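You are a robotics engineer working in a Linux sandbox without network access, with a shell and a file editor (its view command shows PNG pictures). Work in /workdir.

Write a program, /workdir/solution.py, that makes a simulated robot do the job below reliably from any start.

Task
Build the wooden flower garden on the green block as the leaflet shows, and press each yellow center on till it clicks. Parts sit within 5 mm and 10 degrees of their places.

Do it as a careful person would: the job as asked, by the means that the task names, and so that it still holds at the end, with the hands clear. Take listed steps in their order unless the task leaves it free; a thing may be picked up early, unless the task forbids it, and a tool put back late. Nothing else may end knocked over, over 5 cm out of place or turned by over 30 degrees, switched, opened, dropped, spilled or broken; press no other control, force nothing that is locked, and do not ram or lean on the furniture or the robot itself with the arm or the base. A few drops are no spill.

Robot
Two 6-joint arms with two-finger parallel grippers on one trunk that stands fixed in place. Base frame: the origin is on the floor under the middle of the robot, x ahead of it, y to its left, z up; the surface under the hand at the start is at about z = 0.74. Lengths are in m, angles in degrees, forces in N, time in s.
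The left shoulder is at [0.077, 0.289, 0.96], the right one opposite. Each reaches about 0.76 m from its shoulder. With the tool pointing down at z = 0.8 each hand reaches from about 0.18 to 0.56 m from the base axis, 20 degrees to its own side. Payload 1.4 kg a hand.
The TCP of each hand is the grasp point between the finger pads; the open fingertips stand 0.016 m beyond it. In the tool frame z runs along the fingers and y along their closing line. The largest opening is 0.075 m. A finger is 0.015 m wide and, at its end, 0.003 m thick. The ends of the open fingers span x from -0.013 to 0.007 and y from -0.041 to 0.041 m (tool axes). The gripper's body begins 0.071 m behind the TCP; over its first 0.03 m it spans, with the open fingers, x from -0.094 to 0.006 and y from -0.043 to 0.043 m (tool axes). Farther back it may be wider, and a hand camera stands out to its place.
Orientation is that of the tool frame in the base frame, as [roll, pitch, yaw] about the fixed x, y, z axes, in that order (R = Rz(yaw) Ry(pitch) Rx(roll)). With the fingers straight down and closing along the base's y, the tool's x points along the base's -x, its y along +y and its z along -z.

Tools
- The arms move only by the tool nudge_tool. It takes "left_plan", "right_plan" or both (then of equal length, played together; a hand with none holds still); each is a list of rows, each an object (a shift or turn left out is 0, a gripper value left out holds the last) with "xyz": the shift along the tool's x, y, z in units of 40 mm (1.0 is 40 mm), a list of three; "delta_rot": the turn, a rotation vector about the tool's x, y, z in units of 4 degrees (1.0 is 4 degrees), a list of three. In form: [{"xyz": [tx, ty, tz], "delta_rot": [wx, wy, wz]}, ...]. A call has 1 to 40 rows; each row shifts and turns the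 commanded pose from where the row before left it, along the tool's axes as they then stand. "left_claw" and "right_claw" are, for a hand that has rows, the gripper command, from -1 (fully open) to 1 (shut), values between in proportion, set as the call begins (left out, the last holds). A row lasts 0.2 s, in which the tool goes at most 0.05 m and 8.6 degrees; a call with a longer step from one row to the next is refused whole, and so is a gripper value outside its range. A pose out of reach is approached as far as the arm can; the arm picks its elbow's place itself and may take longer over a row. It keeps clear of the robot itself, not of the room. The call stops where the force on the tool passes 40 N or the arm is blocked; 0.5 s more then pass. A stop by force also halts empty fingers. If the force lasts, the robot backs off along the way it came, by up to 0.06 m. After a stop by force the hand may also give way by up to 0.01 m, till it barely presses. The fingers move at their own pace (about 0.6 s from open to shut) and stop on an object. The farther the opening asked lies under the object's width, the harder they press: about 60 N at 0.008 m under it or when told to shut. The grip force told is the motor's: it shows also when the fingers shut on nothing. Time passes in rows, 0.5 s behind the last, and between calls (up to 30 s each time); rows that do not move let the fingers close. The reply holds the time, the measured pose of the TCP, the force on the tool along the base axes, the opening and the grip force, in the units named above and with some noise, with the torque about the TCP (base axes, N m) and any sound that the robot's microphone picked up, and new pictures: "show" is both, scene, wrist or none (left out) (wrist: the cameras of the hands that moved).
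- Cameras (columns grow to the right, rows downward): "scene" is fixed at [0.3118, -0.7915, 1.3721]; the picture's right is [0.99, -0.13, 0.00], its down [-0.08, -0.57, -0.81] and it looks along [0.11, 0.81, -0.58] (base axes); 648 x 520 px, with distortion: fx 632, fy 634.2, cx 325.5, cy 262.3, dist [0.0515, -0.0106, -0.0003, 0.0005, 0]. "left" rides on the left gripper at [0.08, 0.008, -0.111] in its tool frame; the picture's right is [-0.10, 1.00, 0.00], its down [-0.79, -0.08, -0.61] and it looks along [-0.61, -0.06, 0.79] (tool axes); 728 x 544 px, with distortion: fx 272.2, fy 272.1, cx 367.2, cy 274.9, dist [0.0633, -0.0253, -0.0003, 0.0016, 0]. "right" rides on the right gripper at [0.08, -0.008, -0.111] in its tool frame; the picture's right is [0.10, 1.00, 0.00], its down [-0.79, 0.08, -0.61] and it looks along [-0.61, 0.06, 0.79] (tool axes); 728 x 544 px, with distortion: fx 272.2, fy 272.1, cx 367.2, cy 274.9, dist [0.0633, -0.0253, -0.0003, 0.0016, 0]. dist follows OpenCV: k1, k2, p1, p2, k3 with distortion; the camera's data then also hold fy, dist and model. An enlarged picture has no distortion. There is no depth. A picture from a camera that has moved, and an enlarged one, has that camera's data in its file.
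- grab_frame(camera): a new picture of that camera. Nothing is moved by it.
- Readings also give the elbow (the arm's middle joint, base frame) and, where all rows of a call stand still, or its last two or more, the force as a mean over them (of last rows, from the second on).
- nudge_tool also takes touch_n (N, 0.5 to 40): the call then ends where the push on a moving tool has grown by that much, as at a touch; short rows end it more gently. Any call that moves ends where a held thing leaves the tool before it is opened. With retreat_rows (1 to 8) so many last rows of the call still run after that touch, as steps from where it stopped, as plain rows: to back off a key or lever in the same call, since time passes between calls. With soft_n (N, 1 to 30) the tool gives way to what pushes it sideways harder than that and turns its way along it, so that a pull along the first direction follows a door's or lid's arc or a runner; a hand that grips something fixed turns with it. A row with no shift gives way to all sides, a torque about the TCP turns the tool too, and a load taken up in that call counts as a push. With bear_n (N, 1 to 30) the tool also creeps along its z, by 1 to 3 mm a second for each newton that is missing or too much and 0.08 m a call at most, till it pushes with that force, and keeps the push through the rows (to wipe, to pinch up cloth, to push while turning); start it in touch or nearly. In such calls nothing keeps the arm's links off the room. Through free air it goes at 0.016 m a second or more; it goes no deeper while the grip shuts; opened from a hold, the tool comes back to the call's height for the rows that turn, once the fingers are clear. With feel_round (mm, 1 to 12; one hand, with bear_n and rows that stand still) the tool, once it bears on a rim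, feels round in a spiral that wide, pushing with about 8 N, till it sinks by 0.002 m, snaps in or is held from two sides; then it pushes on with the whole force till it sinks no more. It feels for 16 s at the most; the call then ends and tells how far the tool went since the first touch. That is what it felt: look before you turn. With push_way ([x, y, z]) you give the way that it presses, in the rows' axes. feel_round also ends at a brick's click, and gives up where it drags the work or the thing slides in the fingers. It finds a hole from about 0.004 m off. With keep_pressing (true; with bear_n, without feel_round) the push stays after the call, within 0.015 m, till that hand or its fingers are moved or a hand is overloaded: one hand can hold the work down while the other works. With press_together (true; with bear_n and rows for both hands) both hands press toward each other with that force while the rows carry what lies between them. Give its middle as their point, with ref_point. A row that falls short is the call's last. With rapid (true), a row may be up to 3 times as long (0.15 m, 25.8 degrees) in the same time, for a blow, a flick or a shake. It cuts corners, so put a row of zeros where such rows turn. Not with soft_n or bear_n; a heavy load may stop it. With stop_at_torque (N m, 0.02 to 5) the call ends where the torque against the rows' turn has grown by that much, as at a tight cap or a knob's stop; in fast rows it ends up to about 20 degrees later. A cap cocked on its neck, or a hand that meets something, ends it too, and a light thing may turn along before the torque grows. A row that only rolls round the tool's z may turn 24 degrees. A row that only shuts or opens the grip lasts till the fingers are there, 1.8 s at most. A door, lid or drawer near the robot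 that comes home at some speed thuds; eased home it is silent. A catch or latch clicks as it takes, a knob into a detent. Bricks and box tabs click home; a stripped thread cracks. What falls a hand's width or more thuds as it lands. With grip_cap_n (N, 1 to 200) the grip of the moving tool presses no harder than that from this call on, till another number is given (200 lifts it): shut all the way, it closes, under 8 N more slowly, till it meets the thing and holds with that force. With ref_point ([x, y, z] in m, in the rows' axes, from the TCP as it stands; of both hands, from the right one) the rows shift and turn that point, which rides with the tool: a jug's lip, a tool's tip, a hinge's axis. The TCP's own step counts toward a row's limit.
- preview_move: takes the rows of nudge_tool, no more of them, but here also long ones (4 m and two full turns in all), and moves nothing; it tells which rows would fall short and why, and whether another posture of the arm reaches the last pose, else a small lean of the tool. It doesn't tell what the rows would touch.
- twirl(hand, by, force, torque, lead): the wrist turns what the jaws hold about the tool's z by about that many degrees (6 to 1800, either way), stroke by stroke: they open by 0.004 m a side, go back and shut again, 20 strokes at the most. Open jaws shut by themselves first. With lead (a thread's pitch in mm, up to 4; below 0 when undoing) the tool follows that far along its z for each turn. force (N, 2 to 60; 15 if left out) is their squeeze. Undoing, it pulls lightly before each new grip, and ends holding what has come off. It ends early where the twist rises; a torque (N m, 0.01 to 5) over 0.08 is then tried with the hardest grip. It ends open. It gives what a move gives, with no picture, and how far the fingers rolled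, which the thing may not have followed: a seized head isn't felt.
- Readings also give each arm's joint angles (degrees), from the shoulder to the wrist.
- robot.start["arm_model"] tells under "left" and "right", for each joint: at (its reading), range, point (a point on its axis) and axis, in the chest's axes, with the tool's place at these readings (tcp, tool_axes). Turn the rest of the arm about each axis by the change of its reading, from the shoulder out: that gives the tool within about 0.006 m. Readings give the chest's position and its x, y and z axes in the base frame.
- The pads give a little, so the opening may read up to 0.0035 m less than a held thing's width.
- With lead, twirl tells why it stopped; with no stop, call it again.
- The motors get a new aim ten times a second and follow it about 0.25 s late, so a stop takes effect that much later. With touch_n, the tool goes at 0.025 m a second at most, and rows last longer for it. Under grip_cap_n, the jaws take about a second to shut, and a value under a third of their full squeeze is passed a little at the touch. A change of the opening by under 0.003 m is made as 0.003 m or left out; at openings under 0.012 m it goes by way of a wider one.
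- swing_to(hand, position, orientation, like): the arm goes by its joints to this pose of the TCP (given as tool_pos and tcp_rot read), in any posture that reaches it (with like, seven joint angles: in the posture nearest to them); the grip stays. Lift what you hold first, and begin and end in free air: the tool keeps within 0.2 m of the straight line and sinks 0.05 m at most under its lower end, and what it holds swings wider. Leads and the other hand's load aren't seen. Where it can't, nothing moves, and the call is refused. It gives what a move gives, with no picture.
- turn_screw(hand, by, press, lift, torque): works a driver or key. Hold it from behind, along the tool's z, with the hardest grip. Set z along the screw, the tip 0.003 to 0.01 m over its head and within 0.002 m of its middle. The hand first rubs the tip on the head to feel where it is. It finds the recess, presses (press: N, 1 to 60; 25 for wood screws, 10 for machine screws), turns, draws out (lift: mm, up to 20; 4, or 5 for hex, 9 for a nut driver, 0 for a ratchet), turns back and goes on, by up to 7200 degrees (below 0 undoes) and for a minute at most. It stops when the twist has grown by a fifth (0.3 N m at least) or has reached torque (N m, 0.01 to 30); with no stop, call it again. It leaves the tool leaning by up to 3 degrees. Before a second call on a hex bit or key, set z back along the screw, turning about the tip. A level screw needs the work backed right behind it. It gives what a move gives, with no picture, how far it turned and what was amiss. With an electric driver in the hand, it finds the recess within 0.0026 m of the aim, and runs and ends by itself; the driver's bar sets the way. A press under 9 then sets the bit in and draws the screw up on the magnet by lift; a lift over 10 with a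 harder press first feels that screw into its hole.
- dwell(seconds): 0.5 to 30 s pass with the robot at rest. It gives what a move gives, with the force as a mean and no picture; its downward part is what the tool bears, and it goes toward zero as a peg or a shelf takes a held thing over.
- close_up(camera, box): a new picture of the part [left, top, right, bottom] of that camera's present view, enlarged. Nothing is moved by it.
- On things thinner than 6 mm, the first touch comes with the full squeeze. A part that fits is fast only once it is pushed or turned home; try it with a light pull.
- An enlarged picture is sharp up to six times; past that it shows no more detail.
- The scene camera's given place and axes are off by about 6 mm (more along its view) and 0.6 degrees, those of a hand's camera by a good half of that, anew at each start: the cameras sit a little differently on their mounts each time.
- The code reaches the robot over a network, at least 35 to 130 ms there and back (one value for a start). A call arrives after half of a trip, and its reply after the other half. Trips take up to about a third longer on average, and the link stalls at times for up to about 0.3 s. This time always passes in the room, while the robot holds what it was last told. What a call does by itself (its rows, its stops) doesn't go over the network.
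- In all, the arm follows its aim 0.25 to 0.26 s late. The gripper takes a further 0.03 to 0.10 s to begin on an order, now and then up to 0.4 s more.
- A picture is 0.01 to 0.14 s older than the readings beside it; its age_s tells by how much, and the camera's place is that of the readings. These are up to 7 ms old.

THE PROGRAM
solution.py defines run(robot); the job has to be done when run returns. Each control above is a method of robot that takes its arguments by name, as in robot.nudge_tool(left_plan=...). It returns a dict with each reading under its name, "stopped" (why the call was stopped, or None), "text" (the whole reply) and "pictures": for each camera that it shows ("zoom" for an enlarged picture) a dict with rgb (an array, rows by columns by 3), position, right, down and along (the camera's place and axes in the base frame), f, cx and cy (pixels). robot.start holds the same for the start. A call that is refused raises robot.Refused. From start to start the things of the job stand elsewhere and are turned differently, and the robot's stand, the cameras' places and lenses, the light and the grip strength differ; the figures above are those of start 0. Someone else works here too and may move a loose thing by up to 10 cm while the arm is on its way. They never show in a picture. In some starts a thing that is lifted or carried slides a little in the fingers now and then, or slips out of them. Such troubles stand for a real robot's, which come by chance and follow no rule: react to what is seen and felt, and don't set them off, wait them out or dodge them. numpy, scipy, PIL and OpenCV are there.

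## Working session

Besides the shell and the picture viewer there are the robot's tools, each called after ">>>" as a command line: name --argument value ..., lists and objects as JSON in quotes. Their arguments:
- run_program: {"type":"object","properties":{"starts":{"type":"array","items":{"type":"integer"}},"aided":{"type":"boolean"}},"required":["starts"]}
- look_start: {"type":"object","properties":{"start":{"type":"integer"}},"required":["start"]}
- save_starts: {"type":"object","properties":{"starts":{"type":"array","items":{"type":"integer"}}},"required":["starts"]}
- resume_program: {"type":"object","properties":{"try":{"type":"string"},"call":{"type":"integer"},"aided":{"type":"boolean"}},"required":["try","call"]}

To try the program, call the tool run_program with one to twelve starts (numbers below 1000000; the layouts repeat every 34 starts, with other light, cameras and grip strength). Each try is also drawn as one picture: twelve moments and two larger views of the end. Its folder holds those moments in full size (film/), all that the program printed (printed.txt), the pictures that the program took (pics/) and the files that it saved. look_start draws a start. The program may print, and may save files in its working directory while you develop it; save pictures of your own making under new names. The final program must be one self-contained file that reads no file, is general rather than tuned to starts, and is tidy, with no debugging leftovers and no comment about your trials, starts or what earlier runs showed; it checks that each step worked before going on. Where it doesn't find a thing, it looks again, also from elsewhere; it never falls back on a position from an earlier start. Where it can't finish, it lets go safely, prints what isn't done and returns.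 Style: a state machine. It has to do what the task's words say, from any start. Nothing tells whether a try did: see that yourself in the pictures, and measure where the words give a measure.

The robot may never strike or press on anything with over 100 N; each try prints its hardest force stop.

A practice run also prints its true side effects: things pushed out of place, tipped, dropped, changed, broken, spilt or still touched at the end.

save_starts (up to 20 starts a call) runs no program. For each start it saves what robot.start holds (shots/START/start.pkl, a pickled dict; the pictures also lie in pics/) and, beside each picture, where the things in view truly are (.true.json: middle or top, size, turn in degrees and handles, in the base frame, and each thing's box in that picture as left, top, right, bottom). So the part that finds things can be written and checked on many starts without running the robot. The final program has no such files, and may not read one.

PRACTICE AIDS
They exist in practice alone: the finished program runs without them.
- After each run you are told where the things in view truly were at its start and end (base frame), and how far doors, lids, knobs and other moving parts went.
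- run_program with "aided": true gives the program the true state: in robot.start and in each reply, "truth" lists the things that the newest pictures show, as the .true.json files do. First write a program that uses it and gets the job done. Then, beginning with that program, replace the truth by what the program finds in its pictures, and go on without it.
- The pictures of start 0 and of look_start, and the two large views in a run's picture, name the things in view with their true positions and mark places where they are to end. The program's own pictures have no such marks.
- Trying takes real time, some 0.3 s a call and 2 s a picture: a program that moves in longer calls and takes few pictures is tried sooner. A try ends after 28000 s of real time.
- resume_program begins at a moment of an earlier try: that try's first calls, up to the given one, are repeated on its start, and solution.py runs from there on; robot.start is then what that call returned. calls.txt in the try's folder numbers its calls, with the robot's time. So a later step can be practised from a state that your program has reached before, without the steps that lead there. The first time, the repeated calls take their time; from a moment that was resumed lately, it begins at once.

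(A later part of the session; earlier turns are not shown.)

```bash
cd /workdir; cat src/a_geometry.py src/b_shapes.py
```

```text
"""Builds the wooden flower garden on the green block, as its leaflet shows.

A state machine takes the parts in the leaflet's order.  Every part is found,
gripped, lined up and checked by fitting its known outline to the pictures of
the hand cameras.  The green block doubles as the target that calibrates the
arms.  Lengths are in m and angles in radians; 4 x 4 matrices are poses.
"""
import collections
import functools
import itertools
import operator

import cv2
import numpy as np
from scipy.ndimage import gaussian_filter1d
from scipy.spatial import ConvexHull, cKDTree
from scipy.spatial.transform import Rotation

MM = 0.001
DEG = np.pi / 180
TABLE = 0.74
UP = np.array([0.0, 0.0, 1.0])
inv = np.linalg.inv
norm = np.linalg.norm


# --------------------------------------------------------------------------
# Poses and the arms' kinematics
# --------------------------------------------------------------------------

def rot_x(a):
    c, s = np.cos(a), np.sin(a)
    return np.array([[1, 0, 0], [0, c, -s], [0, s, c]])


def rot_y(a):
    c, s = np.cos(a), np.sin(a)
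    return np.array([[c, 0, s], [0, 1, 0], [-s, 0, c]])


def rot_z(a):
    c, s = np.cos(a), np.sin(a)
    return np.array([[c, -s, 0], [s, c, 0], [0, 0, 1]])


def pose(place=(0, 0, 0), turn=None):
    T = np.eye(4)
    T[:3, 3] = place
    if turn is not None:
        T[:3, :3] = turn
    return T


def twist_pose(x):
    """The pose of a shift x[:3] and a rotation vector x[3:]."""
    return pose(x[:3], cv2.Rodrigues(np.array(x[3:6], float))[0])


def pose_twist(T):
    return np.r_[T[:3, 3], Rotation.from_matrix(T[:3, :3]).as_rotvec()]


def apply(T, points):
    return np.asarray(points, float) @ T[:3, :3].T + T[:3, 3]


def shifted(T, shift):
    return pose(T[:3, 3] + shift, T[:3, :3])


def yaw_of(T):
    return np.arctan2(T[1, 0], T[0, 0])


def tilt_of(T):
    return np.arccos(np.clip(T[2, 2], -1, 1))


def wrap(a, period=2 * np.pi):
    return (a + period / 2) % period - period / 2


def unit(v):
    return v / (norm(v, axis=-1, keepdims=True) + 1e-12)


def spread(shift, turn):
    """Covariance of a pose from its sigmas in mm and degrees, along its own axes."""
    return np.diag(np.r_[np.ones(3) * shift * MM, np.ones(3) * turn * DEG] ** 2)


def at_mm(x=0, y=0, z=0, yaw=0):
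    return pose(np.array([x, y, z]) * MM, rot_z(yaw))


def carry(T):
    """The matrix that takes a frame's twist over to a second frame, at T within it."""
    R, p = T[:3, :3], T[:3, 3]
    A = np.zeros((6, 6))
    A[:3, :3] = A[3:, 3:] = R.T
    A[:3, 3:] = R.T @ np.cross(np.eye(3), p).T
    return A


def between(A, B, share):
    """The pose that share of the straight way from A to B."""
    return A @ twist_pose(pose_twist(inv(A) @ B) * share)


def tool_turn(heading, lean):
    """Fingers down with the camera facing the heading, then leaned that way."""
    return rot_z(heading) @ rot_y(-lean) @ np.diag([-1.0, 1.0, -1.0])


HEEL, UPPER_ARM, FOREARM, ELBOW_BEND = 0.02, 0.264, 0.25224, 13.76 * DEG
WRIST, HAND, HAND_OFFSET = 0.0739, 0.1664, 0.044
JOINT_LOW = np.array([-75, -30, 26, -88, 15, -118]) * DEG
JOINT_HIGH = np.array([85, 112, 156, 88, 165, 118]) * DEG


def leeway(q):
    """How far the joint that is nearest to an end of its useful range is from it."""
    return -1.0 if q is None else min((q - JOINT_LOW).min(), (JOINT_HIGH - q).min())


def shoulder(side):
    """Side is 1 for the right arm and -1 for the left."""
    return np.array([0.06, -0.3 * side, 0.96])


def arm_chain(q, side):
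    """Places of shoulder, elbow, wrist and hand root, and the tool's pose."""
    swing = rot_z(side * q[0])
    angles = np.cumsum(q[1:4]) - [0, ELBOW_BEND, 0]
    lengths = np.array([UPPER_ARM, FOREARM, WRIST])
    out = np.cumsum(np.r_[HEEL, lengths * np.sin(angles)])
    high = np.cumsum(np.r_[0, lengths * np.cos(angles)])
    joints = shoulder(side) + np.outer(out, swing[:, 0]) + np.outer(high, UP)
    R = swing @ rot_y(angles[2]) @ rot_x(side * (q[4] - np.pi / 2)) @ rot_z(side * q[5])
    return joints, pose(joints[3] + R @ [HAND_OFFSET, 0, HAND], R)


def forward(q, side):
    return arm_chain(q, side)[1]


def inverse(T, side):
    """Joint angles for a tool pose with the elbow up, or None out of reach."""
    R = T[:3, :3]
    root = T[:3, 3] - R @ [HAND_OFFSET, 0, HAND] - shoulder(side)
    swing = np.arctan2(root[1], root[0])
    M = rot_z(-swing) @ R
    pitch = np.arctan2(M[0, 2], M[2, 2]) % (2 * np.pi)
    out = np.hypot(root[0], root[1]) - HEEL - WRIST * np.sin(pitch)
    high = root[2] - WRIST * np.cos(pitch)
    k = (out ** 2 + high ** 2 - UPPER_ARM ** 2 - FOREARM ** 2) / (2 * UPPER_ARM * FOREARM)
    if abs(k) > 1:
        return None
    bend = np.arccos(k)
    lift = np.arctan2(out, high) - np.arctan2(FOREARM * np.sin(bend), UPPER_ARM + FOREARM * np.cos(bend))
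    return np.array([side * swing, lift, bend + ELBOW_BEND, pitch - lift - bend - ELBOW_BEND,
                     np.pi / 2 - side * np.arcsin(M[1, 2]), side * np.arctan2(M[1, 0], M[1, 1])])


# --------------------------------------------------------------------------
# Shapes of the parts and of the hand, as unions of convex lumps (given in mm)
# --------------------------------------------------------------------------

class Shape:
    """Lumps with a colour each.  A shape with rims has a flat upper face with holes in it."""

    def __init__(self, colours, lumps, rims=()):
        pieces = [np.asarray(piece, float) * MM for piece in (*lumps, *rims)]
        self.points = np.vstack(pieces)
        numbers = np.split(np.arange(len(self.points)), np.cumsum([len(piece) for piece in pieces])[:-1])
        self.lumps, self.rims = numbers[:len(lumps)], numbers[len(lumps):]
        self.tops = [lump[self.points[lump, 2] == self.points[lump, 2].max()] for lump in self.lumps if rims]
        self.colours = [colours] * len(lumps) if isinstance(colours, str) else colours
        self.hulls = [ConvexHull(piece) for piece in pieces[:len(lumps)]]
        faces = [np.unique(hull.equations.round(6), axis=0) for hull in self.hulls]
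        self.faces, self.firsts = np.vstack(faces), np.cumsum([0] + [len(f) for f in faces[:-1]])
        self.corners = self.points[::1 + len(self.points) // 150]
        self.middle = (self.points.min(0) + self.points.max(0)) / 2
        self.radius = norm(self.points - self.middle, axis=1).max()

    def cloud(self):
        """Points spread over the surface."""
        triangles = np.vstack([hull.points[hull.simplices] for hull in self.hulls])
        shares = np.array([(i, j, 40 - i - j) for i in range(41) for j in range(41 - i)]) / 40
        points = np.vstack([self.points, (shares @ triangles).reshape(-1, 3)])
        cell = 9 * MM if self.radius > 0.1 else 5 * MM
        return points[np.unique(np.floor(points / cell), axis=0, return_index=True)[1]]

    @functools.lru_cache(maxsize=None)
    def core(self, colour):
        """Points a little way inside the lumps of a colour, towards their tops."""
        lumps = [self.points[lump] for lump, own in zip(self.lumps, self.colours) if own == colour]
        dice = np.random.default_rng(0)
        return np.vstack([dice.dirichlet(np.full(len(lump), 2.5 / len(lump)), 120 // len(lumps)) @ lump * 0.85
                          + lump.mean(0) * 0.15 for lump in lumps])

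    def gap(self, points):
        """About how far the nearest of the points is from the shape; negative inside."""
        points = points[norm(points - self.middle, axis=1) < self.radius + 0.04]
        if not len(points):
            return 0.04
        return np.maximum.reduceat(self.faces[:, :3] @ points.T + self.faces[:, 3:], self.firsts).min()

    def hides(self, eye, points, margin, colour=None):
        """Which points an eye cannot see for this shape, grown by a margin.

        Points of the shape's own colour cannot be made out in front of it either.
        """
        rays = (points - eye) * (4 if colour == self.colours[-1] else 1)
        hidden = norm(np.cross(unit(rays), self.middle - eye), axis=1) < self.radius + margin
        if hidden.any():
            rate = self.faces[:, :3] @ rays[hidden].T + 1e-12
            reach = (margin - self.faces[:, 3] - self.faces[:, :3] @ eye)[:, None] / rate
            enter = np.maximum.reduceat(np.where(rate < 0, reach, 0), self.firsts)
            leave = np.minimum.reduceat(np.where(rate > 0, reach, 1), self.firsts)
            hidden[hidden] = ((enter > 0) & (enter < np.minimum(leave, 1))).any(0)
        return hidden


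def turned(profile, at=(0, 0), sides=32):
    """A solid of revolution from (radius, height) pairs."""
    a = np.arange(sides) * 2 * np.pi / sides
    return np.vstack([np.c_[at[0] + r * np.cos(a), at[1] + r * np.sin(a), np.full(sides, z)] for r, z in profile])


def dome(radius, base, rise):
    return [(radius * np.cos(a), base + rise * np.sin(a)) for a in np.linspace(0, 85 * DEG, 7)]


def prism(corners, low, high):
    return np.array([(x, y, z) for z in (low, high) for x, y in corners], float)


def box(xs, ys, zs):
    return np.array(list(itertools.product(xs, ys, zs)), float)


def stem_shape(height):
    return Shape('green', [turned([(2.5, height - 18), (2.5, height - 1.1), (1.4, height)], sides=20),
                           turned([(3.2, 0), (4, 0.8), (4, height - 18.8), (3.2, height - 18)], sides=20),
                           turned([(7, height - 64), (7, height - 60)], sides=24)])


def blossom_shape(colour):
    petals = [turned([(9.5, 0), (9.5, 9)], (18 * np.cos(a), 18 * np.sin(a)), 24) for a in np.arange(6) * 60 * DEG]
    return Shape(colour, petals + [turned([(18.5, 0), (18.5, 9)], sides=12)], [turned([(2.85, 9)], sides=16)])


def leaf_shape():
    edge = [(29.9, 0), (27.4, 4.1), (22.9, 7.9), (17, 9.9), (10.9, 8.9), (6, 7.35)]
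    lobes = [prism([(side * x, flank * y) for x, y in edge for flank in (1, -1)], 0.1, 8.9) for side in (1, -1)]
    waist = prism([(i * x, j * y) for x, y in ((6, 7.35), (0, 7.9)) for i in (1, -1) for j in (1, -1)], 0.1, 8.9)
    return Shape('green', lobes + [waist], [turned([(4.56, 8.9)], sides=16)])


def fence_shape():
    picket = ((-6, 24), (6, 24), (6, 52), (0, 60), (-6, 52))
    pickets = [[(18 * k + x, y, z) for y in (-3, 3) for x, z in picket] for k in range(-3, 4)]
    return Shape('white', pickets + [box((-60, 60), (-3, 3), zs) for zs in ((0, 24), (39, 46))])


# Cuts across a finger: z, x from and to, and its inner and outer face.
FINGER_CUTS = ((16, -4.7, 5.8, 0.2, 2.9), (14.7, -5.9, 6.8, 0.3, 3.1), (-12.5, -32.9, 7.5, 1.5, 6.2),
               (-28, -45.3, 7.4, 2.2, 12.8), (-53.8, -90.4, 7.4, 3.4, 24.9), (-62, -90.4, 7.4, 3.8, 24.9))


@functools.lru_cache(maxsize=None)
def finger_shape(opening, whole):
    """The fingers at an opening in mm, alone or with the whole hand and its camera."""
    def lump(cuts, side):
        return [(x, side * (opening / 2 + y), z) for z, *sizes in cuts for x in sizes[:2] for y in sizes[2:]]

    pieces = (FINGER_CUTS[:3], FINGER_CUTS[2:4], FINGER_CUTS[3:])
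    lumps = [lump(cuts, side) for side in (1, -1) for cuts in pieces]
    if opening < 12:  # all is black in the slit between them
        lumps.append([(x, y * opening / 2, z) for z, *sizes in FINGER_CUTS[1:4] for x in sizes[:2] for y in (-1, 1)])
    if whole:
        wide = max(opening / 2 + 25, 43)
        lumps += [box((-94, 8), (-wide, wide), (-72, -56)), box((-94, 6), (-43, 43), (-101, -72)),
                  box((-100, -12), (-32, 32), (-260, -101)), box((-12, 90), (-16, 16), (-140, -110)),
                  box((64, 108), (-25, 25), (-140, -96))]
    return Shape('dark', lumps)


STEM_HOLES = {'short': (-75, 28), 'long': (0, 28), 'middling': (75, 28)}
STEM_HEIGHTS = {'short': 103, 'long': 168, 'middling': 133}
TOADSTOOL_HOLE, FENCE_SLOT = (76, -31), (-35, -35)
HOLDER_PLACES = {'fence': (0, -22), 'long stem': (-75, 22), 'short stem': (-25, 22), 'middling stem': (25, 22)}

LAWN = Shape('lawn', [box((-115, 115), (-55, 55), (-26, 0))],
             [turned([(4.25, 0)], hole, 16) for hole in STEM_HOLES.values()]
             + [turned([(5.2, 0)], TOADSTOOL_HOLE, 16), box((-60.6, 60.6), (-3.36, 3.36), (0,)) + [*FENCE_SLOT, 0]])
HOLDER = Shape('wood', [box((-100, 100), (-40, 40), (-24, 0))], [turned([(5.4, 0)], (75, 22), 16)])
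CENTER = Shape('yellow', [turned([(9.2, 0), (9.5, 0.3)] + dome(9.5, 8.5, 8.7), sides=24)])
TOADSTOOL = Shape(['white', 'red'], [turned([(4.2, 0), (5, 0.8), (5, 34)], sides=20),
                                     turned([(15, 33.8)] + dome(16.15, 36.1, 17.5))])
TRUNK = Shape('dark', [box((-200, 135), (-450, 450), (600, 870))]
              + [box((0, 135), (y - 70, y + 70), (870, 990)) for y in (-300, 300)])
```

```bash
cd /workdir; cat src/c_vision.py src/d_belief.py src/e_arm.py
```

```text
# --------------------------------------------------------------------------
# Pictures, and fitting outlines to them
# --------------------------------------------------------------------------

# Hue (degrees) from, to; saturation from, to; and how gradually the saturation counts.
COLOURS = {
    'purple': (-115, -45, 0.26, 1.1, 0.1),
    'pink': (-46, -3, 0.22, 0.64, 0.1),
    'red': (-13, 12, 0.58, 1.1, 0.14),
    'wood': (19, 41, 0.39, 0.72, 0.3),
    'yellow': (33, 64, 0.46, 1.1, 0.15),
    'lawn': (55, 94, 0.30, 1.1, 0.1),
    'green': (91, 160, 0.22, 1.1, 0.1),
}


def ramp(x, at, width):
    return np.clip(0.5 + (x - at) / width, 0, 1)


def likeness(rgb, colour):
    """From 0 to 1, how well each pixel (floats of 0 to 255) has the named colour."""
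    hue, sat, value = cv2.split(cv2.cvtColor(np.float32(rgb) / 255, cv2.COLOR_RGB2HSV))
    if colour == 'white':
        return (1 - ramp(sat, 0.35, 0.25)) * ramp(value, 0.2, 0.08)
    if colour in ('dark', 'hole'):
        return 1 - ramp(value, value.min(axis=1, keepdims=True) * 0.5 + value.max(axis=1, keepdims=True) * 0.5, 0.05)
    first, last, pale, vivid, soft = COLOURS[colour]
    if colour == 'green':  # deep shade turns it olive
        first = first - 34 * (1 - ramp(value, 0.27, 0.16))
    off = np.abs(wrap(hue - (first + last) / 2, 360))
    return ((1 - ramp(off, (last - first) / 2, 6)) * ramp(sat, pale, soft) * (1 - ramp(sat, vivid, 0.1))
            * ramp(value * sat, 0.022, 0.016))


class Picture:
    def __init__(self, data):
        self.rgb = np.float32(data['rgb'])
        self.height, self.width = self.rgb.shape[:2]
        self.f = data['f']
        self.K = np.array([[self.f, 0, data['cx'] - 0.5], [0, data.get('fy', self.f), data['cy'] - 0.5], [0, 0, 1.0]])
        self.dist = np.array(data.get('dist', np.zeros(5)), float)
        u, _, v = np.linalg.svd(np.array([data['right'], data['down'], data['along']], float).T)
        self.told = pose(data['position'], u @ v)
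        self.masks = {}

    def project(self, points):
        """Pixels of points that are given in the camera's frame."""
        depth = np.maximum(points[..., 2], 1e-3)
        x, y = points[..., 0] / depth, points[..., 1] / depth
        r = np.minimum(x * x + y * y, 3.2)
        k1, k2, p1, p2, k3 = self.dist
        gain = 1 + r * (k1 + r * (k2 + r * k3))
        return np.stack([self.K[0, 0] * (x * gain + 2 * p1 * x * y + p2 * (r + 2 * x * x)) + self.K[0, 2],
                         self.K[1, 1] * (y * gain + p1 * (r + 2 * y * y) + 2 * p2 * x * y) + self.K[1, 2]], -1)

    def rays(self, pixels):
        flat = cv2.undistortPointsIter(np.asarray(pixels, float).reshape(-1, 1, 2), self.K, self.dist,
                                       None, None, (3, 25, 1e-6))[:, 0]
        return unit(np.c_[flat, np.ones(len(flat))])

    def shows(self, pixels, border=3):
        return ((pixels > border).all(-1) & (pixels[..., 0] < self.width - 1 - border)
                & (pixels[..., 1] < self.height - 1 - border))

    def mask(self, colour):
        if colour not in self.masks:
            self.masks[colour] = likeness(cv2.GaussianBlur(self.rgb, (0, 0), 0.7), colour) > 0.5
        return self.masks[colour]

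    def edges(self, pixels, normals, reach, colour, crease):
        """Offsets along the normals at which the colour ends, or just changes at a crease; else nan."""
        step, depth = 0.5, int(min(7 + self.f / 150, 18))
        end = np.ceil(reach.max() + depth * step + 1)
        ticks = np.arange(-end, end + 0.1, step)
        grid = np.float32(pixels[:, None] + normals[:, None] * ticks[None, :, None])
        along = np.float32(normals[:, None, ::-1] * [1, -1])
        cuts = sum(cv2.remap(self.rgb, grid + along * k, None, cv2.INTER_LINEAR, borderMode=cv2.BORDER_REPLICATE)
                   for k in (-1, 0, 1)) / 3
        like = likeness(cuts, colour)
        inside = np.max([np.roll(like, k, 1) for k in range(3, depth + 1)], 0)
        outside = np.mean([np.roll(like, -k, 1) for k in range(4, 8)], 0)
        if colour == 'green':  # the lawn behind a green part is much the lighter
            light = cuts.sum(2) + 10
            outside *= 1 - ramp(np.roll(light, -5, 1) / np.roll(light, 5, 1), 1.35, 0.3)
        change = inside - outside * np.where(crease, 0.2, 0.5 if colour == 'white' else 1)[:, None]
        slope = norm(gaussian_filter1d(cuts, 1.6, axis=1, order=1), axis=2)
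        peak = (slope >= np.roll(slope, 1, 1)) & (slope > np.roll(slope, -1, 1))
        valid = peak & (change > 0.3) & (slope > 1.0) & (np.abs(ticks) <= reach[:, None]) & self.shows(grid, 2)
        score = valid * change * slope * np.exp(-(ticks / reach[:, None]) ** 2)
        rows, best = np.arange(len(pixels)), np.clip(score.argmax(1), 1, len(ticks) - 2)
        before, at, after = (slope[rows, best + k] for k in (-1, 0, 1))
        offset = ticks[best] + step * 0.5 * (before - after) / (before - 2 * at + after - 1e-6)
        strongest = (slope * (np.abs(ticks - ticks[best, None]) < depth * step * 0.7)).max(1)
        return np.where((score[rows, best] > 0) & (at > 0.6 * strongest), offset, np.nan)


def cone(points):
    """Outline of a convex lump from the origin: corner numbers and outward plane normals."""
    rays = unit(points)
    axis = unit(rays.mean(0))
    across = unit(np.cross(axis, [0.3, 0.9, 0.1]))
    flat = np.c_[rays @ across, rays @ np.cross(axis, across)] / np.maximum(rays @ axis, 0.02)[:, None]
    order = cv2.convexHull(np.float32(flat * 1000), returnPoints=False).ravel()
    normals = unit(np.cross(rays[order], rays[np.roll(order, -1)]))
    return order, normals * -np.sign((normals @ axis).sum())


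def covered(points, hulls, margin):
    """Which points (camera frame) lie in line with one of the cones, or within an angle of it."""
    rays, hidden = unit(points), np.zeros(len(points), bool)
    for normals in hulls:
        hidden |= (rays @ normals.T).max(1) < margin
    return hidden


class Outline:
    """Points on the outline of a shape at pose T in a picture's camera frame, where no screen hides it."""

    def __init__(self, picture, shape, T, screens=()):
        corners = apply(T, shape.points)
        rays = unit(corners)
        groups = [(shape.lumps, shape.colours, False)]
        if T[:3, 2] @ unit(corners.mean(0)) < -0.2:
            groups += [(shape.tops, shape.colours, True), (shape.rims, ['hole'] * len(shape.rims), False)]
        loops, bodies = [], []
        for pieces, colours, crease in groups:
            hulls = [cone(corners[piece]) for piece in pieces]
            bodies = bodies or [normals for _, normals in hulls]
            for k, (order, normals) in enumerate(hulls):
                others = [other for j, (_, other) in enumerate(hulls) if j != k]
                loops.append((pieces[k][order], normals, colours[k], others, crease))
        found = []
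        for first, normals, colour, others, crease in loops:
            ends = corners[first], corners[np.roll(first, -1)]
            run = np.r_[0, np.cumsum(norm(rays[first] - rays[np.roll(first, -1)], axis=1))]
            count = int(np.clip(run[-1] * picture.f / 4, 14, 500))
            at = (np.arange(count) + 0.5) * run[-1] / count
            edge = np.searchsorted(run, at) - 1
            way = (ends[1] - ends[0])[edge]
            points = ends[0][edge] + way * ((at - run[edge]) / np.diff(run)[edge])[:, None]
            beside = unit(points) + normals[edge] * 2 / picture.f
            keep = ~covered(beside, others, 0) & (points[:, 2] > 0.015)
            if crease:
                keep &= covered(points, bodies, -1.0 / picture.f)
            found.append((points[keep], way[keep], normals[edge][keep], np.full(keep.sum(), colour, object),
                          np.full(keep.sum(), crease)))
        points, way, normals, colours, creases = (np.concatenate(column) for column in zip(*found))
        pixels = picture.project(points)
        keep = picture.shows(pixels)
        for screen, place in screens:
            back = inv(place)
            keep[keep] = ~screen.hides(back[:3, 3], apply(back, points[keep]), 0.7 * MM + 0.3 / picture.f,
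                                       None if shape.colours[-1] == 'dark' else shape.colours[-1])
        points, way, normals = points[keep], way[keep], normals[keep]
        self.pixels, self.colours, self.creases = pixels[keep], colours[keep], creases[keep]
        self.faint = self.creases | (self.colours != shape.colours[-1])
        across = unit(picture.project(points + 1e-4 * unit(way)) - self.pixels)[:, ::-1] * [1, -1]
        outward = picture.project(points + 1e-4 * normals) - self.pixels
        self.normals = across * np.sign((outward * across).sum(1))[:, None]
        self.picture, self.points, self.T = picture, apply(inv(T), points), T

    def slopes(self):
        """How fast each point moves along its normal with each part of the shape's twist."""
        moved = [self.picture.project(apply(self.T @ twist_pose(step), self.points)) for step in np.eye(6) * 1e-5]
        return ((np.array(moved) - self.pixels) * self.normals).sum(2).T / 1e-5

    def measure(self, reach):
        offsets = np.full(len(self.points), np.nan)
        for colour in set(self.colours):
            own = self.colours == colour
            offsets[own] = self.picture.edges(self.pixels[own], self.normals[own], reach[own], colour,
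                                              self.creases[own])
        return offsets


class Fit:
    """The pose T of a shape in the camera's frame that best explains a picture.

    It weighs in a guess and its covariance, and searches no wider than the covariance
    `scope`.  Afterwards `support` is the share of the outline found where it should be.
    """

    def __init__(self, picture, shape, guess, cov, screens=(), start=None, scope=None):
        self.T = guess if start is None else start
        self.cov, self.support, self.count, self.expected = cov, 0.0, 0, 0
        self.guess, self.trust, self.grain = guess, inv(cov), 0.2 + picture.f / 4000
        for loose in (2.2, 1.3, 0.7, 0.35, 0.15, 0.05, 0.0, 0.0):
            self.outline = Outline(picture, shape, self.T, screens)
            self.expected = len(self.outline.points)
            if self.expected < 6:
                self.support, self.count = 0.0, 0
                return
            slopes = self.outline.slopes()
            doubts = [np.einsum('ij,jk,ik->i', slopes, limit, slopes) for limit in (cov, scope) if limit is not None]
            doubt = np.minimum(np.sqrt(np.min(doubts, 0)), 30) * loose
            self.offsets = self.outline.measure(doubt + 1.5 + 4 * self.grain)
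            self.improve(slopes, doubt, 1 if loose else self.support ** 3)

    def improve(self, slopes, doubt, faith):
        """Robust least squares for the pose and for a slight swelling of the outline."""
        rim = self.outline.colours == 'hole'
        rows = np.c_[slopes, np.where(rim, 0, 0.5 * self.grain)]
        grains = np.where(rim, 2.0, 1.0) * self.grain
        widths = np.maximum(grains * 1.5, doubt * 0.25)
        seen = np.isfinite(self.offsets)
        offsets = np.where(seen, self.offsets, 0)
        prior = np.eye(7)
        prior[:6, :6] = self.trust
        pull = prior @ np.r_[pose_twist(inv(self.T) @ self.guess), 0]
        step = np.zeros(7)
        for slack in (4, 2, 1.3, 1, 1):
            miss = (offsets - rows @ step) / (widths * slack)
            weight = faith * seen / (2 + len(seen) / 60) / np.maximum(grains, widths / 2) ** 2 / (1 + miss ** 2) ** 1.5
            knowledge = rows.T @ (rows * weight[:, None]) + prior
            step = np.linalg.solve(knowledge, rows.T @ (weight * offsets) + pull)
        self.good = good = seen & (np.abs(offsets - rows @ step) < 3 * grains)
        self.T = self.T @ twist_pose(step)
        self.cov = inv(knowledge)[:6, :6]
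        self.count, self.support = int(good.sum()), good.sum() / max((good | ~self.outline.faint).sum(), 1)

    def confirms(self, point, radius):
        """Whether the outline was found around a point of the shape."""
        found = self.good[norm(self.outline.points - point, axis=1) < radius]
        return found.sum() >= max(4, 0.55 * len(found))

# --------------------------------------------------------------------------
# What the program believes: one Kalman filter over arms, cameras and things
# --------------------------------------------------------------------------

class Belief:
    def __init__(self):
        self.frames, self.cov = [], np.zeros((0, 0))

    def admit(self, frame, size):
        self.frames.append(frame)
        self.cov = np.pad(self.cov, (0, size))
        return slice(len(self.cov) - size, len(self.cov))

    def relation(self, camera, body):
        """The body's pose in the camera's frame, its covariance, and the gain of a sight of it."""
        T = inv(camera.world()) @ body.world()
        levers = body.levers() - carry(T) @ camera.levers()
        cov = levers @ self.cov @ levers.T + spread(0.1, 0.08)
        return T, cov, self.cov @ levers.T @ inv(cov)

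    def learn(self, camera, body, fit, for_good=True):
        """Take in a fit; if not for good, it moves the estimates but makes them no surer."""
        T, cov, gain = self.relation(camera, body)
        step = gain @ pose_twist(inv(T) @ fit.T)
        for frame in self.frames:
            frame.correct(step[frame.slot])
        if for_good:
            self.cov -= gain @ (cov - fit.cov) @ gain.T
            self.cov = (self.cov + self.cov.T) / 2


class Frame:
    """An uncertain pose within a parent frame, or within the base frame."""

    def __init__(self, belief, size=6):
        self.belief, self.slot = belief, belief.admit(self, size)
        self.parent, self.local = None, np.eye(4)

    def put(self, parent, local, cov):
        """Forget what was known and start again from this pose."""
        self.parent, self.local = parent, local
        self.belief.cov[self.slot, :] = self.belief.cov[:, self.slot] = 0
        self.doubt(cov)

    def doubt(self, cov):
        self.belief.cov[self.slot, self.slot] += cov

    def world(self):
        return self.parent.world() @ self.local if self.parent else self.local

    def levers(self):
        """How this frame's twist depends on all that the filter estimates."""
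        levers = carry(self.local) @ self.parent.levers() if self.parent else np.zeros((6, len(self.belief.cov)))
        levers[:, self.slot] += np.eye(6)
        return levers

    def correct(self, step):
        self.local = self.local @ twist_pose(step)

# --------------------------------------------------------------------------
# An arm: moving it in spite of soft joints, and knowing where it truly is
# --------------------------------------------------------------------------

FULL_OPENING = 0.075
FRICTION_LAG = np.array([[-0.2, -0.85, -0.45, -0.45, -0.33, -0.35], [0.13, 0.6, 0.6, 0.25, 0.27, 0.28]]) * DEG
BACKLASH = np.array([0.115, 0.04, 0.01, 0.02, 0.05, 0.045]) * DEG
SAG = np.array([0, 0.045, 0, 0.45, 0.7, 0]) * DEG
WANDER = np.array([0.07, 0.05, 0.05, 0.1, 0.1, 0.12]) * DEG
ARM_DOUBT = np.diag(np.r_[np.array([1.5, 1.5, 1.5, 2.2, 2.2, 2.2, 0, 0.04, 0.04, 0.25, 0.4, 0]) * DEG, WANDER,
                          np.full(3, 4 * MM), np.full(3, 0.6 * DEG)] ** 2)


def weight_torques(q, side):
    """Roughly what the arm's own weight puts on each joint, in N m."""
    joints, T = arm_chain(q, side)
    masses = np.vstack([joints, apply(T, [-0.04, 0, -0.1])])
    levers = [np.cross(masses[k + 1:] - joints[k], -UP).T @ [12.3, 6.2, 7.0, 6.9][k:] for k in range(4)]
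    across = rot_z(side * q[0])[:, 1]
    axes = [across] * 3 + [side * np.cross(across, unit(joints[3] - joints[2]))]
    return np.r_[0, np.einsum('ij,ij->i', levers, axes), 0]


class Arm(Frame):
    """The tool's frame.

    The filter estimates what the readings miss: per joint an offset, a sag under
    weight and an error that wanders with the posture, and the shoulder's true pose.
    """

    def __init__(self, robot, belief, name):
        super().__init__(belief, 24)
        self.robot, self.name, self.side = robot, name, 1 if name == 'right' else -1
        self.errors = np.r_[np.zeros(6), SAG, np.zeros(12)]
        self.doubt(ARM_DOUBT)
        self.lag, self.loose, self.burden, self.q = FRICTION_LAG.copy(), np.zeros(6), np.zeros(6), None
        self.read(robot.start)
        self.aim, self.adrift = self.told, False

    def true_pose(self, q, errors=None):
        offset, sag, wander, mount = (self.errors if errors is None else errors).reshape(4, 6)
        T = forward(q + self.loose + offset + wander + sag * (weight_torques(q, self.side) + self.burden), self.side)
        return shifted(twist_pose(mount) @ shifted(T, -shoulder(self.side)), shoulder(self.side))

    def posture(self, T):
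        """The readings at which the tool is truly at T, or None out of reach."""
        told = T
        for _ in range(3):
            q = inverse(told, self.side)
            if q is None:
                return None
            told = told @ inv(self.true_pose(q)) @ T
        return inverse(told, self.side)

    def world(self):
        return self.true_pose(self.q)

    def levers(self):
        levers, back = np.zeros((6, len(self.belief.cov))), inv(self.world())
        levers[:, self.slot] = np.transpose([pose_twist(back @ self.true_pose(self.q, self.errors + step)) / 1e-5
                                             for step in np.eye(24) * 1e-5])
        return levers

    def correct(self, step):
        self.errors = self.errors + step

    def arrive(self, q):
        """Account for a change of the joint readings."""
        if self.q is not None:
            self.loose = np.clip(self.loose - (q - self.q), -BACKLASH, BACKLASH)
            travel = np.abs(q - self.q)
            kept = np.exp(-travel.max() / (25 * DEG)) * (1 - 0.25 * np.minimum(travel / (0.3 * DEG), 1))
            own = np.arange(12, 18) + self.slot.start
            self.errors[12:18] *= kept
            self.belief.cov[own, :] *= kept[:, None]
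            self.belief.cov[:, own] *= kept
            self.belief.cov[own, own] += (1 - kept ** 2) * WANDER ** 2
        self.q = q

    def read(self, reply):
        name = self.name
        turn = Rotation.from_euler('xyz', reply[name + '_tcp_rot'], degrees=True).as_matrix()
        self.told = pose(reply[name + '_tool_pos'], turn)
        q = inverse(self.told, self.side)
        self.arrive(np.delete(reply[name + '_joint angles'], 2) * DEG if q is None else q)
        self.opening, self.squeeze = reply[name + '_opening'], reply[name + '_finger_force']
        self.force, self.reply = np.array(reply[name + '_ft_force']), reply

    def send(self, aims, still=0, **options):
        """Take the commanded pose through the aims, one row each.  False if that was cut short."""
        aims = list(aims) + [aims[-1] if len(aims) else self.aim] * still
        for first in range(0, len(aims), 40):
            rows = []
            for aim in aims[first:first + 40]:
                step = pose_twist(inv(self.aim) @ aim)
                rows.append({'xyz': (step[:3] / 0.04).tolist(), 'delta_rot': (step[3:] / (4 * DEG)).tolist()})
                self.aim = aim
            self.read(self.robot.nudge_tool(**{self.name + '_plan': rows}, **options))
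            if self.reply['stopped'] or 'out of reach' in self.reply['text']:
                self.aim, self.adrift = self.told, True
                return False
        return True

    def resync(self):
        """A stop leaves the commanded pose unknown; this sets it anew.  Free air only."""
        told, reply, name = self.told, self.reply, self.name
        self.read(self.robot.swing_to(hand=name, position=reply[name + '_tool_pos'],
                                      orientation=reply[name + '_tcp_rot'], like=reply[name + '_joint angles']))
        self.aim, self.lag = told, FRICTION_LAG.copy()

    def follow(self, path, stride, free, **options):
        """Go through joint postures.  Each command leads by its joint's lag, which is learnt in free air."""
        here, command = self.q, inverse(self.aim, self.side)
        command, aims = here if command is None else command, [self.aim]
        for goal in path:
            self.arrive(here)
            travel, forth = np.abs(goal - here), (goal > here).astype(int)
            lead = np.where(travel > 0.04 * DEG, self.lag[forth, range(6)], command - here)
            for target, length in ((here + lead, 0.04), (goal + lead, stride)):
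                ends = [forward(command + (target - command) * share, self.side) for share in np.linspace(0, 1, 5)]
                steps = np.array([pose_twist(inv(a) @ b) for a, b in zip(ends, ends[1:])])
                rows = 4 * max(norm(steps[:, :3], axis=1).max(), norm(steps[:, 3:], axis=1).max() / 3.3) / length
                shares = np.linspace(0, 1, int(rows) + 2)[1:] if rows > 0.002 else []
                aims += [forward(command + (target - command) * share, self.side) for share in shares]
                command = target
            start, here = here, goal
        done = self.send(aims[1:], **{'still': 1, **options})
        if done and free:
            slid = (travel > 0.3 * DEG) & ((self.q - start) * (goal - start) > 0)
            self.lag[forth, range(6)] += 0.7 * slid * np.clip(goal - self.q, -0.5 * DEG, 0.5 * DEG)
            self.lag = np.clip(self.lag, FRICTION_LAG - 0.7 * DEG, FRICTION_LAG + 0.7 * DEG)
        return done
```

```bash
cd /workdir; cat src/f_things.py src/g_sight.py
```

```text
# --------------------------------------------------------------------------
# The things of the job
# --------------------------------------------------------------------------

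HOLE_DEPTH = 18
CELL = 2 * MM


class Rest:
    """A way in which a shape can lie on the table, and its coloured footprint from above."""

    def __init__(self, shape, colour, turn, symmetry):
        self.symmetry = symmetry
        self.T = pose([0, 0, TABLE - (shape.points @ turn[2]).min()], turn)
        lumps = [apply(self.T, shape.points[lump]) for lump, own in zip(shape.lumps, shape.colours) if own == colour]
        corners = np.vstack(lumps)
        middle = (corners.min(0) + corners.max(0)) / 2
        self.T[:2, 3] -= middle[:2]
        self.height = (middle[2] + corners[:, 2].max()) / 2
        self.lumps = [(lump - middle)[:, :2] for lump in lumps]
        self.reach = max(norm(lump, axis=1).max() for lump in self.lumps)
        steps = int(np.ceil(2 * np.pi / symmetry * self.reach / (7 * MM)))
        self.yaws = np.arange(steps) * 2 * np.pi / symmetry / steps

    @functools.lru_cache(maxsize=None)
    def stamp(self, yaw):
        """A filter that answers 1 where the colour fills the footprint and not the band around it."""
        half = int(self.reach / CELL) + 7
        inside = np.zeros((2 * half + 1, 2 * half + 1), np.uint8)
        for lump in self.lumps:
            cells = lump @ rot_z(yaw)[:2, :2].T / CELL + half
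            cv2.fillConvexPoly(inside, cv2.convexHull(np.int32(cells[:, ::-1] * 8)), 1, shift=3)
        away = cv2.distanceTransform(1 - inside, cv2.DIST_L2, 3)
        band = (away > 2) & (away < 6)
        return np.float32(inside / inside.sum() - band / band.sum())


class Kind:
    """What things of a kind share.  Symmetry is the number of equal turns about the upright axis.

    A hold is the place of the finger pads (mm), the hand's heading (degrees) and the width (mm).
    """

    def __init__(self, shape, colour, symmetry, holds=(), lying=(), stands=True):
        self.shape, self.colour, self.symmetry, self.holds = shape, colour, symmetry, holds
        self.support = 0.5 if colour in ('wood', 'white') else 0.68
        self.rests = [Rest(shape, colour, np.eye(3), symmetry)] * stands
        self.rests += [Rest(shape, colour, turn, 1) for turn in lying]


ROUND = 24
KINDS = {
    'lawn': Kind(LAWN, 'lawn', 1),
    'holder': Kind(HOLDER, 'wood', 1),
    'fence': Kind(fence_shape(), 'white', 2, [((x, 0, 47), 0, 6) for x in (-54, -36, -18, 0, 18)], stands=False),
    'toadstool': Kind(TOADSTOOL, 'red', ROUND, [((0, 0, 36), 0, 32)]),
    'leaf': Kind(leaf_shape(), 'green', 2, [((0, 0, 8), 90, 60), ((-17, 0, 8), 0, 20), ((17, 0, 8), 0, 20)]),
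    'center': Kind(CENTER, 'yellow', ROUND, [((0, 0, 8), 0, 19)]),
    **{name + ' stem': Kind(stem_shape(height), 'green', ROUND, [((0, 0, height - 36), 0, 8)], stands=False)
       for name, height in STEM_HEIGHTS.items()},
    **{colour + ' blossom': Kind(blossom_shape(colour), colour, 6, [((0, 0, 8), 90, 55)])
       for colour in ('pink', 'purple', 'red')},
}


class Thing(Frame):
    """A block or part.  Its parent is the hand or thing that carries it; on the table it has none."""

    def __init__(self, belief, name):
        super().__init__(belief)
        self.name, self.kind, self.shape = name, KINDS[name], KINDS[name].shape
        self.eyes, self.placed, self.packed = [], False, name in HOLDER_PLACES

    @property
    def found(self):
        return bool(self.eyes) and (not isinstance(self.parent, Thing) or self.parent.found)

    @property
    def certain(self):
        """Seen from two places well apart, which rules out a likeness printed on the leaflet."""
        return self.found and (self.parent is not None or norm(np.ptp(self.eyes, axis=0)) > 0.04)

    def lay(self, T, shift=60, turn=25):
        """Believe it to lie on the table at T, give or take so many mm and degrees."""
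        lever = carry(pose(T[:3, 3] - apply(T, self.shape.middle), T[:3, :3]))
        self.put(None, T, lever @ spread([shift, shift, 0.3], [0.15, 0.15, turn]) @ lever.T)

    def handy(self):
        """The pose to grip it at.  The fence has play in the holder and is tipped away from the stems."""
        if self.name != 'fence' or not self.packed:
            return self.world()
        return self.world() @ at_mm(z=9) @ pose(turn=rot_x(4 * DEG)) @ at_mm(z=-9)

    def cloud(self):
        return apply(self.world(), self.shape.cloud)

# --------------------------------------------------------------------------
# Seeing: keeping the belief in step with the pictures
# --------------------------------------------------------------------------

SEARCH_GRID = np.stack(np.meshgrid(np.arange(0.14, 0.76, CELL), np.arange(-0.66, 0.46, CELL), 0, indexing='ij'),
                       -1)[:, :, 0]


def peaks(answers, least, apart):
    """The cells of the highest few answers."""
    for _ in range(4):
        row, column = np.unravel_index(answers.argmax(), answers.shape)
        if answers[row, column] < least:
            return
        yield row, column
        cv2.circle(answers, (int(column), int(row)), int(apart / CELL) + 2, 0, -1)


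class Hand(Arm):
    """An arm with its camera, whose true mount is found from how the fingers show."""

    def __init__(self, robot, belief, name):
        super().__init__(robot, belief, name)
        picture = Picture(robot.start['pictures'][name])
        self.camera, self.has_bearings = Frame(belief), False
        self.camera.put(self, inv(self.told) @ picture.told, spread(3, 0.35))
        guess, cov, _ = belief.relation(self.camera, self)
        palm = Shape('dark', [box((-99, 9), (-70, 70), (-100, -42))])
        fit = Fit(picture, finger_shape(round(self.opening / MM), False), guess, cov, [(palm, guess)])
        if fit.support > 0.5:
            belief.learn(self.camera, self, fit)

    @property
    def shape(self):
        return finger_shape(round(self.opening / MM), True)


class View:
    """One picture of a hand's camera, held against the believed things."""

    def __init__(self, hand, data, things):
        self.hand, self.picture, self.things = hand, Picture(data), things
        self.belief, self.camera = hand.belief, hand.camera

    def screens(self, thing):
        back = inv(self.camera.world())
        others = [other for other in self.things if other.found and other is not thing]
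        return [(other.shape, back @ other.world()) for other in (self.hand, *others)]

    def sees(self, points, screens):
        """Which points of the camera's frame are in the picture and behind no screen."""
        free = self.picture.shows(self.picture.project(points)) & (points[:, 2] > 0.02)
        for screen, place in screens:
            back = inv(place)
            free[free] = ~screen.hides(back[:3, 3], apply(back, points[free]), 0.5 * MM)
        return free

    def filled(self, thing, T=None):
        """The share of a thing that is in sight, and the share of that which shows its colour."""
        T = inv(self.camera.world()) @ thing.world() if T is None else T
        points = apply(T, thing.shape.core(thing.kind.colour))
        free = self.sees(points + unit(points) * -4 * MM, self.screens(thing))
        if not free.any():
            return 0.0, 0.0
        columns, rows = np.int32(self.picture.project(points[free]) + 0.5).T
        return free.mean(), self.picture.mask(thing.kind.colour)[rows, columns].mean()

    def fit(self, thing, restarts=0, start=None):
        """The best fit of a thing near where it is believed to be, or near a start.  None if it is poor."""
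        guess, cov, _ = self.belief.relation(self.camera, thing)
        scope = None if start is None else spread(3 + 40 * thing.shape.radius, 4)
        screens, dice = self.screens(thing), np.random.default_rng(0)
        best = Fit(self.picture, thing.shape, guess, cov, screens, start, scope)
        for attempt in range(restarts):
            if best.support > 0.96:
                break
            if start is None and (attempt % 3 != 1 or best.support < 0.25):
                around, scatter, scope = guess, cov * (attempt > 0), cov / 6
            elif best.support > 0.25:
                around, scatter, scope = best.T, best.cov * 100, best.cov * 400
            else:
                break
            around = around @ twist_pose(dice.multivariate_normal(np.zeros(6), scatter))
            best = max(best, Fit(self.picture, thing.shape, guess, cov, screens, around, scope),
                       key=lambda fit: fit.count)
        change = pose_twist(inv(guess) @ best.T)
        good = best.support > thing.kind.support and best.count >= 9 and change @ inv(cov) @ change < 45
        return best if good else None

    def observe(self, thing, restarts=0, start=None):
        """Fit a thing and learn from it.  A large correction is fitted anew before it counts."""
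        fit = self.fit(thing, restarts, start)
        if fit and norm(pose_twist(inv(fit.guess) @ fit.T)[3:5]) > 1.5 * DEG:
            self.belief.learn(self.camera, thing, fit, for_good=False)
            fit = self.fit(thing, restarts, fit.T) or fit
        if fit:
            self.belief.learn(self.camera, thing, fit)
            thing.eyes.append(self.camera.world()[:3, 3])
        return fit

    def guesses(self, thing):
        """Sets of rival poses on the table where a thing's colour has the form of its footprint."""
        picture, back = self.picture, inv(self.camera.world())
        mask = np.float32(picture.mask(thing.kind.colour))
        for other in self.things:
            if other.found and other is not thing and other.kind.colour == thing.kind.colour:
                pixels = picture.project(apply(back @ other.world(), other.shape.points))
                for lump in other.shape.lumps:
                    cv2.fillConvexPoly(mask, cv2.convexHull(np.int32(np.clip(pixels[lump], -3000, 3000))), 0)
        for rest in thing.kind.rests:
            grid = apply(back, SEARCH_GRID + rest.height * UP)
            above = cv2.remap(mask, np.float32(picture.project(grid)), None, cv2.INTER_LINEAR) * (grid[..., 2] > 0.03)
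            answers = np.array([cv2.filter2D(above, -1, rest.stamp(yaw), borderType=cv2.BORDER_CONSTANT)
                                for yaw in rest.yaws])
            for cell in peaks(answers.max(0), 0.42 if thing.name != 'holder' else 0.3, rest.reach):
                yaw = rest.yaws[answers[:, cell[0], cell[1]].argmax()]
                yield [pose(SEARCH_GRID[cell], rot_z(yaw + flip)) @ rest.T
                       for flip in ((0, np.pi) if rest.symmetry == 1 else (0,))]

    def merit(self, thing, fit):
        """How well the picture bears a fit out.  The holder is known best by the stems that stand in it."""
        stems = [other.name for other in self.things if other.packed and 'stem' in other.name]
        if not fit or thing.name != 'holder' or not stems:
            return fit.count * fit.support if fit else 0
        posts = [(*HOLDER_PLACES[name], z) for name in stems for z in range(6, 50, 4)]
        pixels = self.picture.project(apply(fit.T, np.array(posts) * MM))
        columns, rows = np.int32(pixels[self.picture.shows(pixels)] + 0.5).T
        return fit.count * (self.picture.mask('green')[rows, columns].sum() / len(posts) - 0.3)

    def find(self, thing):
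        """Search for a thing whose place is not known."""
        back, holder = inv(self.camera.world()), self.things[1]
        if thing.packed and holder.found:
            play = spread(0.6, [1.2, 0.3, 0.5] if thing.name == 'fence' else 2.5)
            thing.put(holder, at_mm(*HOLDER_PLACES[thing.name], -HOLE_DEPTH), play)
            if self.filled(thing)[1] > 0.3 and self.observe(thing, 2):
                return True
        for rivals in self.guesses(thing):
            fits = []
            for T in rivals:
                thing.lay(T)
                fits.append(self.fit(thing, 3, back @ T))
            merits = [self.merit(thing, fit) for fit in fits]
            best = np.argmax(merits)
            if merits[best] > 0:
                sight, coloured = self.filled(thing, fits[best].T)
                thing.lay(rivals[best])
                if sight > 0.6 and coloured > thing.kind.support - 0.15 and self.observe(thing, 0, fits[best].T):
                    return True
        return False

    def take_bearings(self, lawn):
        """The lawn block tells how far off a hand's readings are.  False if this picture cannot be trusted."""
        if not lawn.found:
            return self.find(lawn)
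        if self.observe(lawn, 2):
            return True
        if self.hand.has_bearings and self.filled(lawn)[0] < 0.5:
            return True
        for rivals in self.guesses(lawn):
            T = min(rivals, key=lambda T: abs(wrap(yaw_of(T) - yaw_of(lawn.world()))))
            start = inv(self.camera.world()) @ T
            for _ in range(2):
                if self.observe(lawn, 3, start):
                    return True
                self.hand.doubt(ARM_DOUBT / 10)
                lawn.doubt(spread([40, 40, 0], [0, 0, 15]))
        return False

    def review(self):
        """Check every thing that is not in a hand or in its place, and search for the missing."""
        if not self.take_bearings(self.things[0]):
            return
        self.hand.has_bearings = True
        loose = [thing for thing in self.things[1:] if not thing.placed and not isinstance(thing.parent, Hand)]
        for thing in loose:
            if thing.found and not self.observe(thing):
                sight, coloured = self.filled(thing)
                if sight > 0.6 and coloured < 0.3 or sight > 0.8 and not thing.certain:
                    thing.eyes = []
        for thing in loose:
            if not thing.found:
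                self.find(thing)
```

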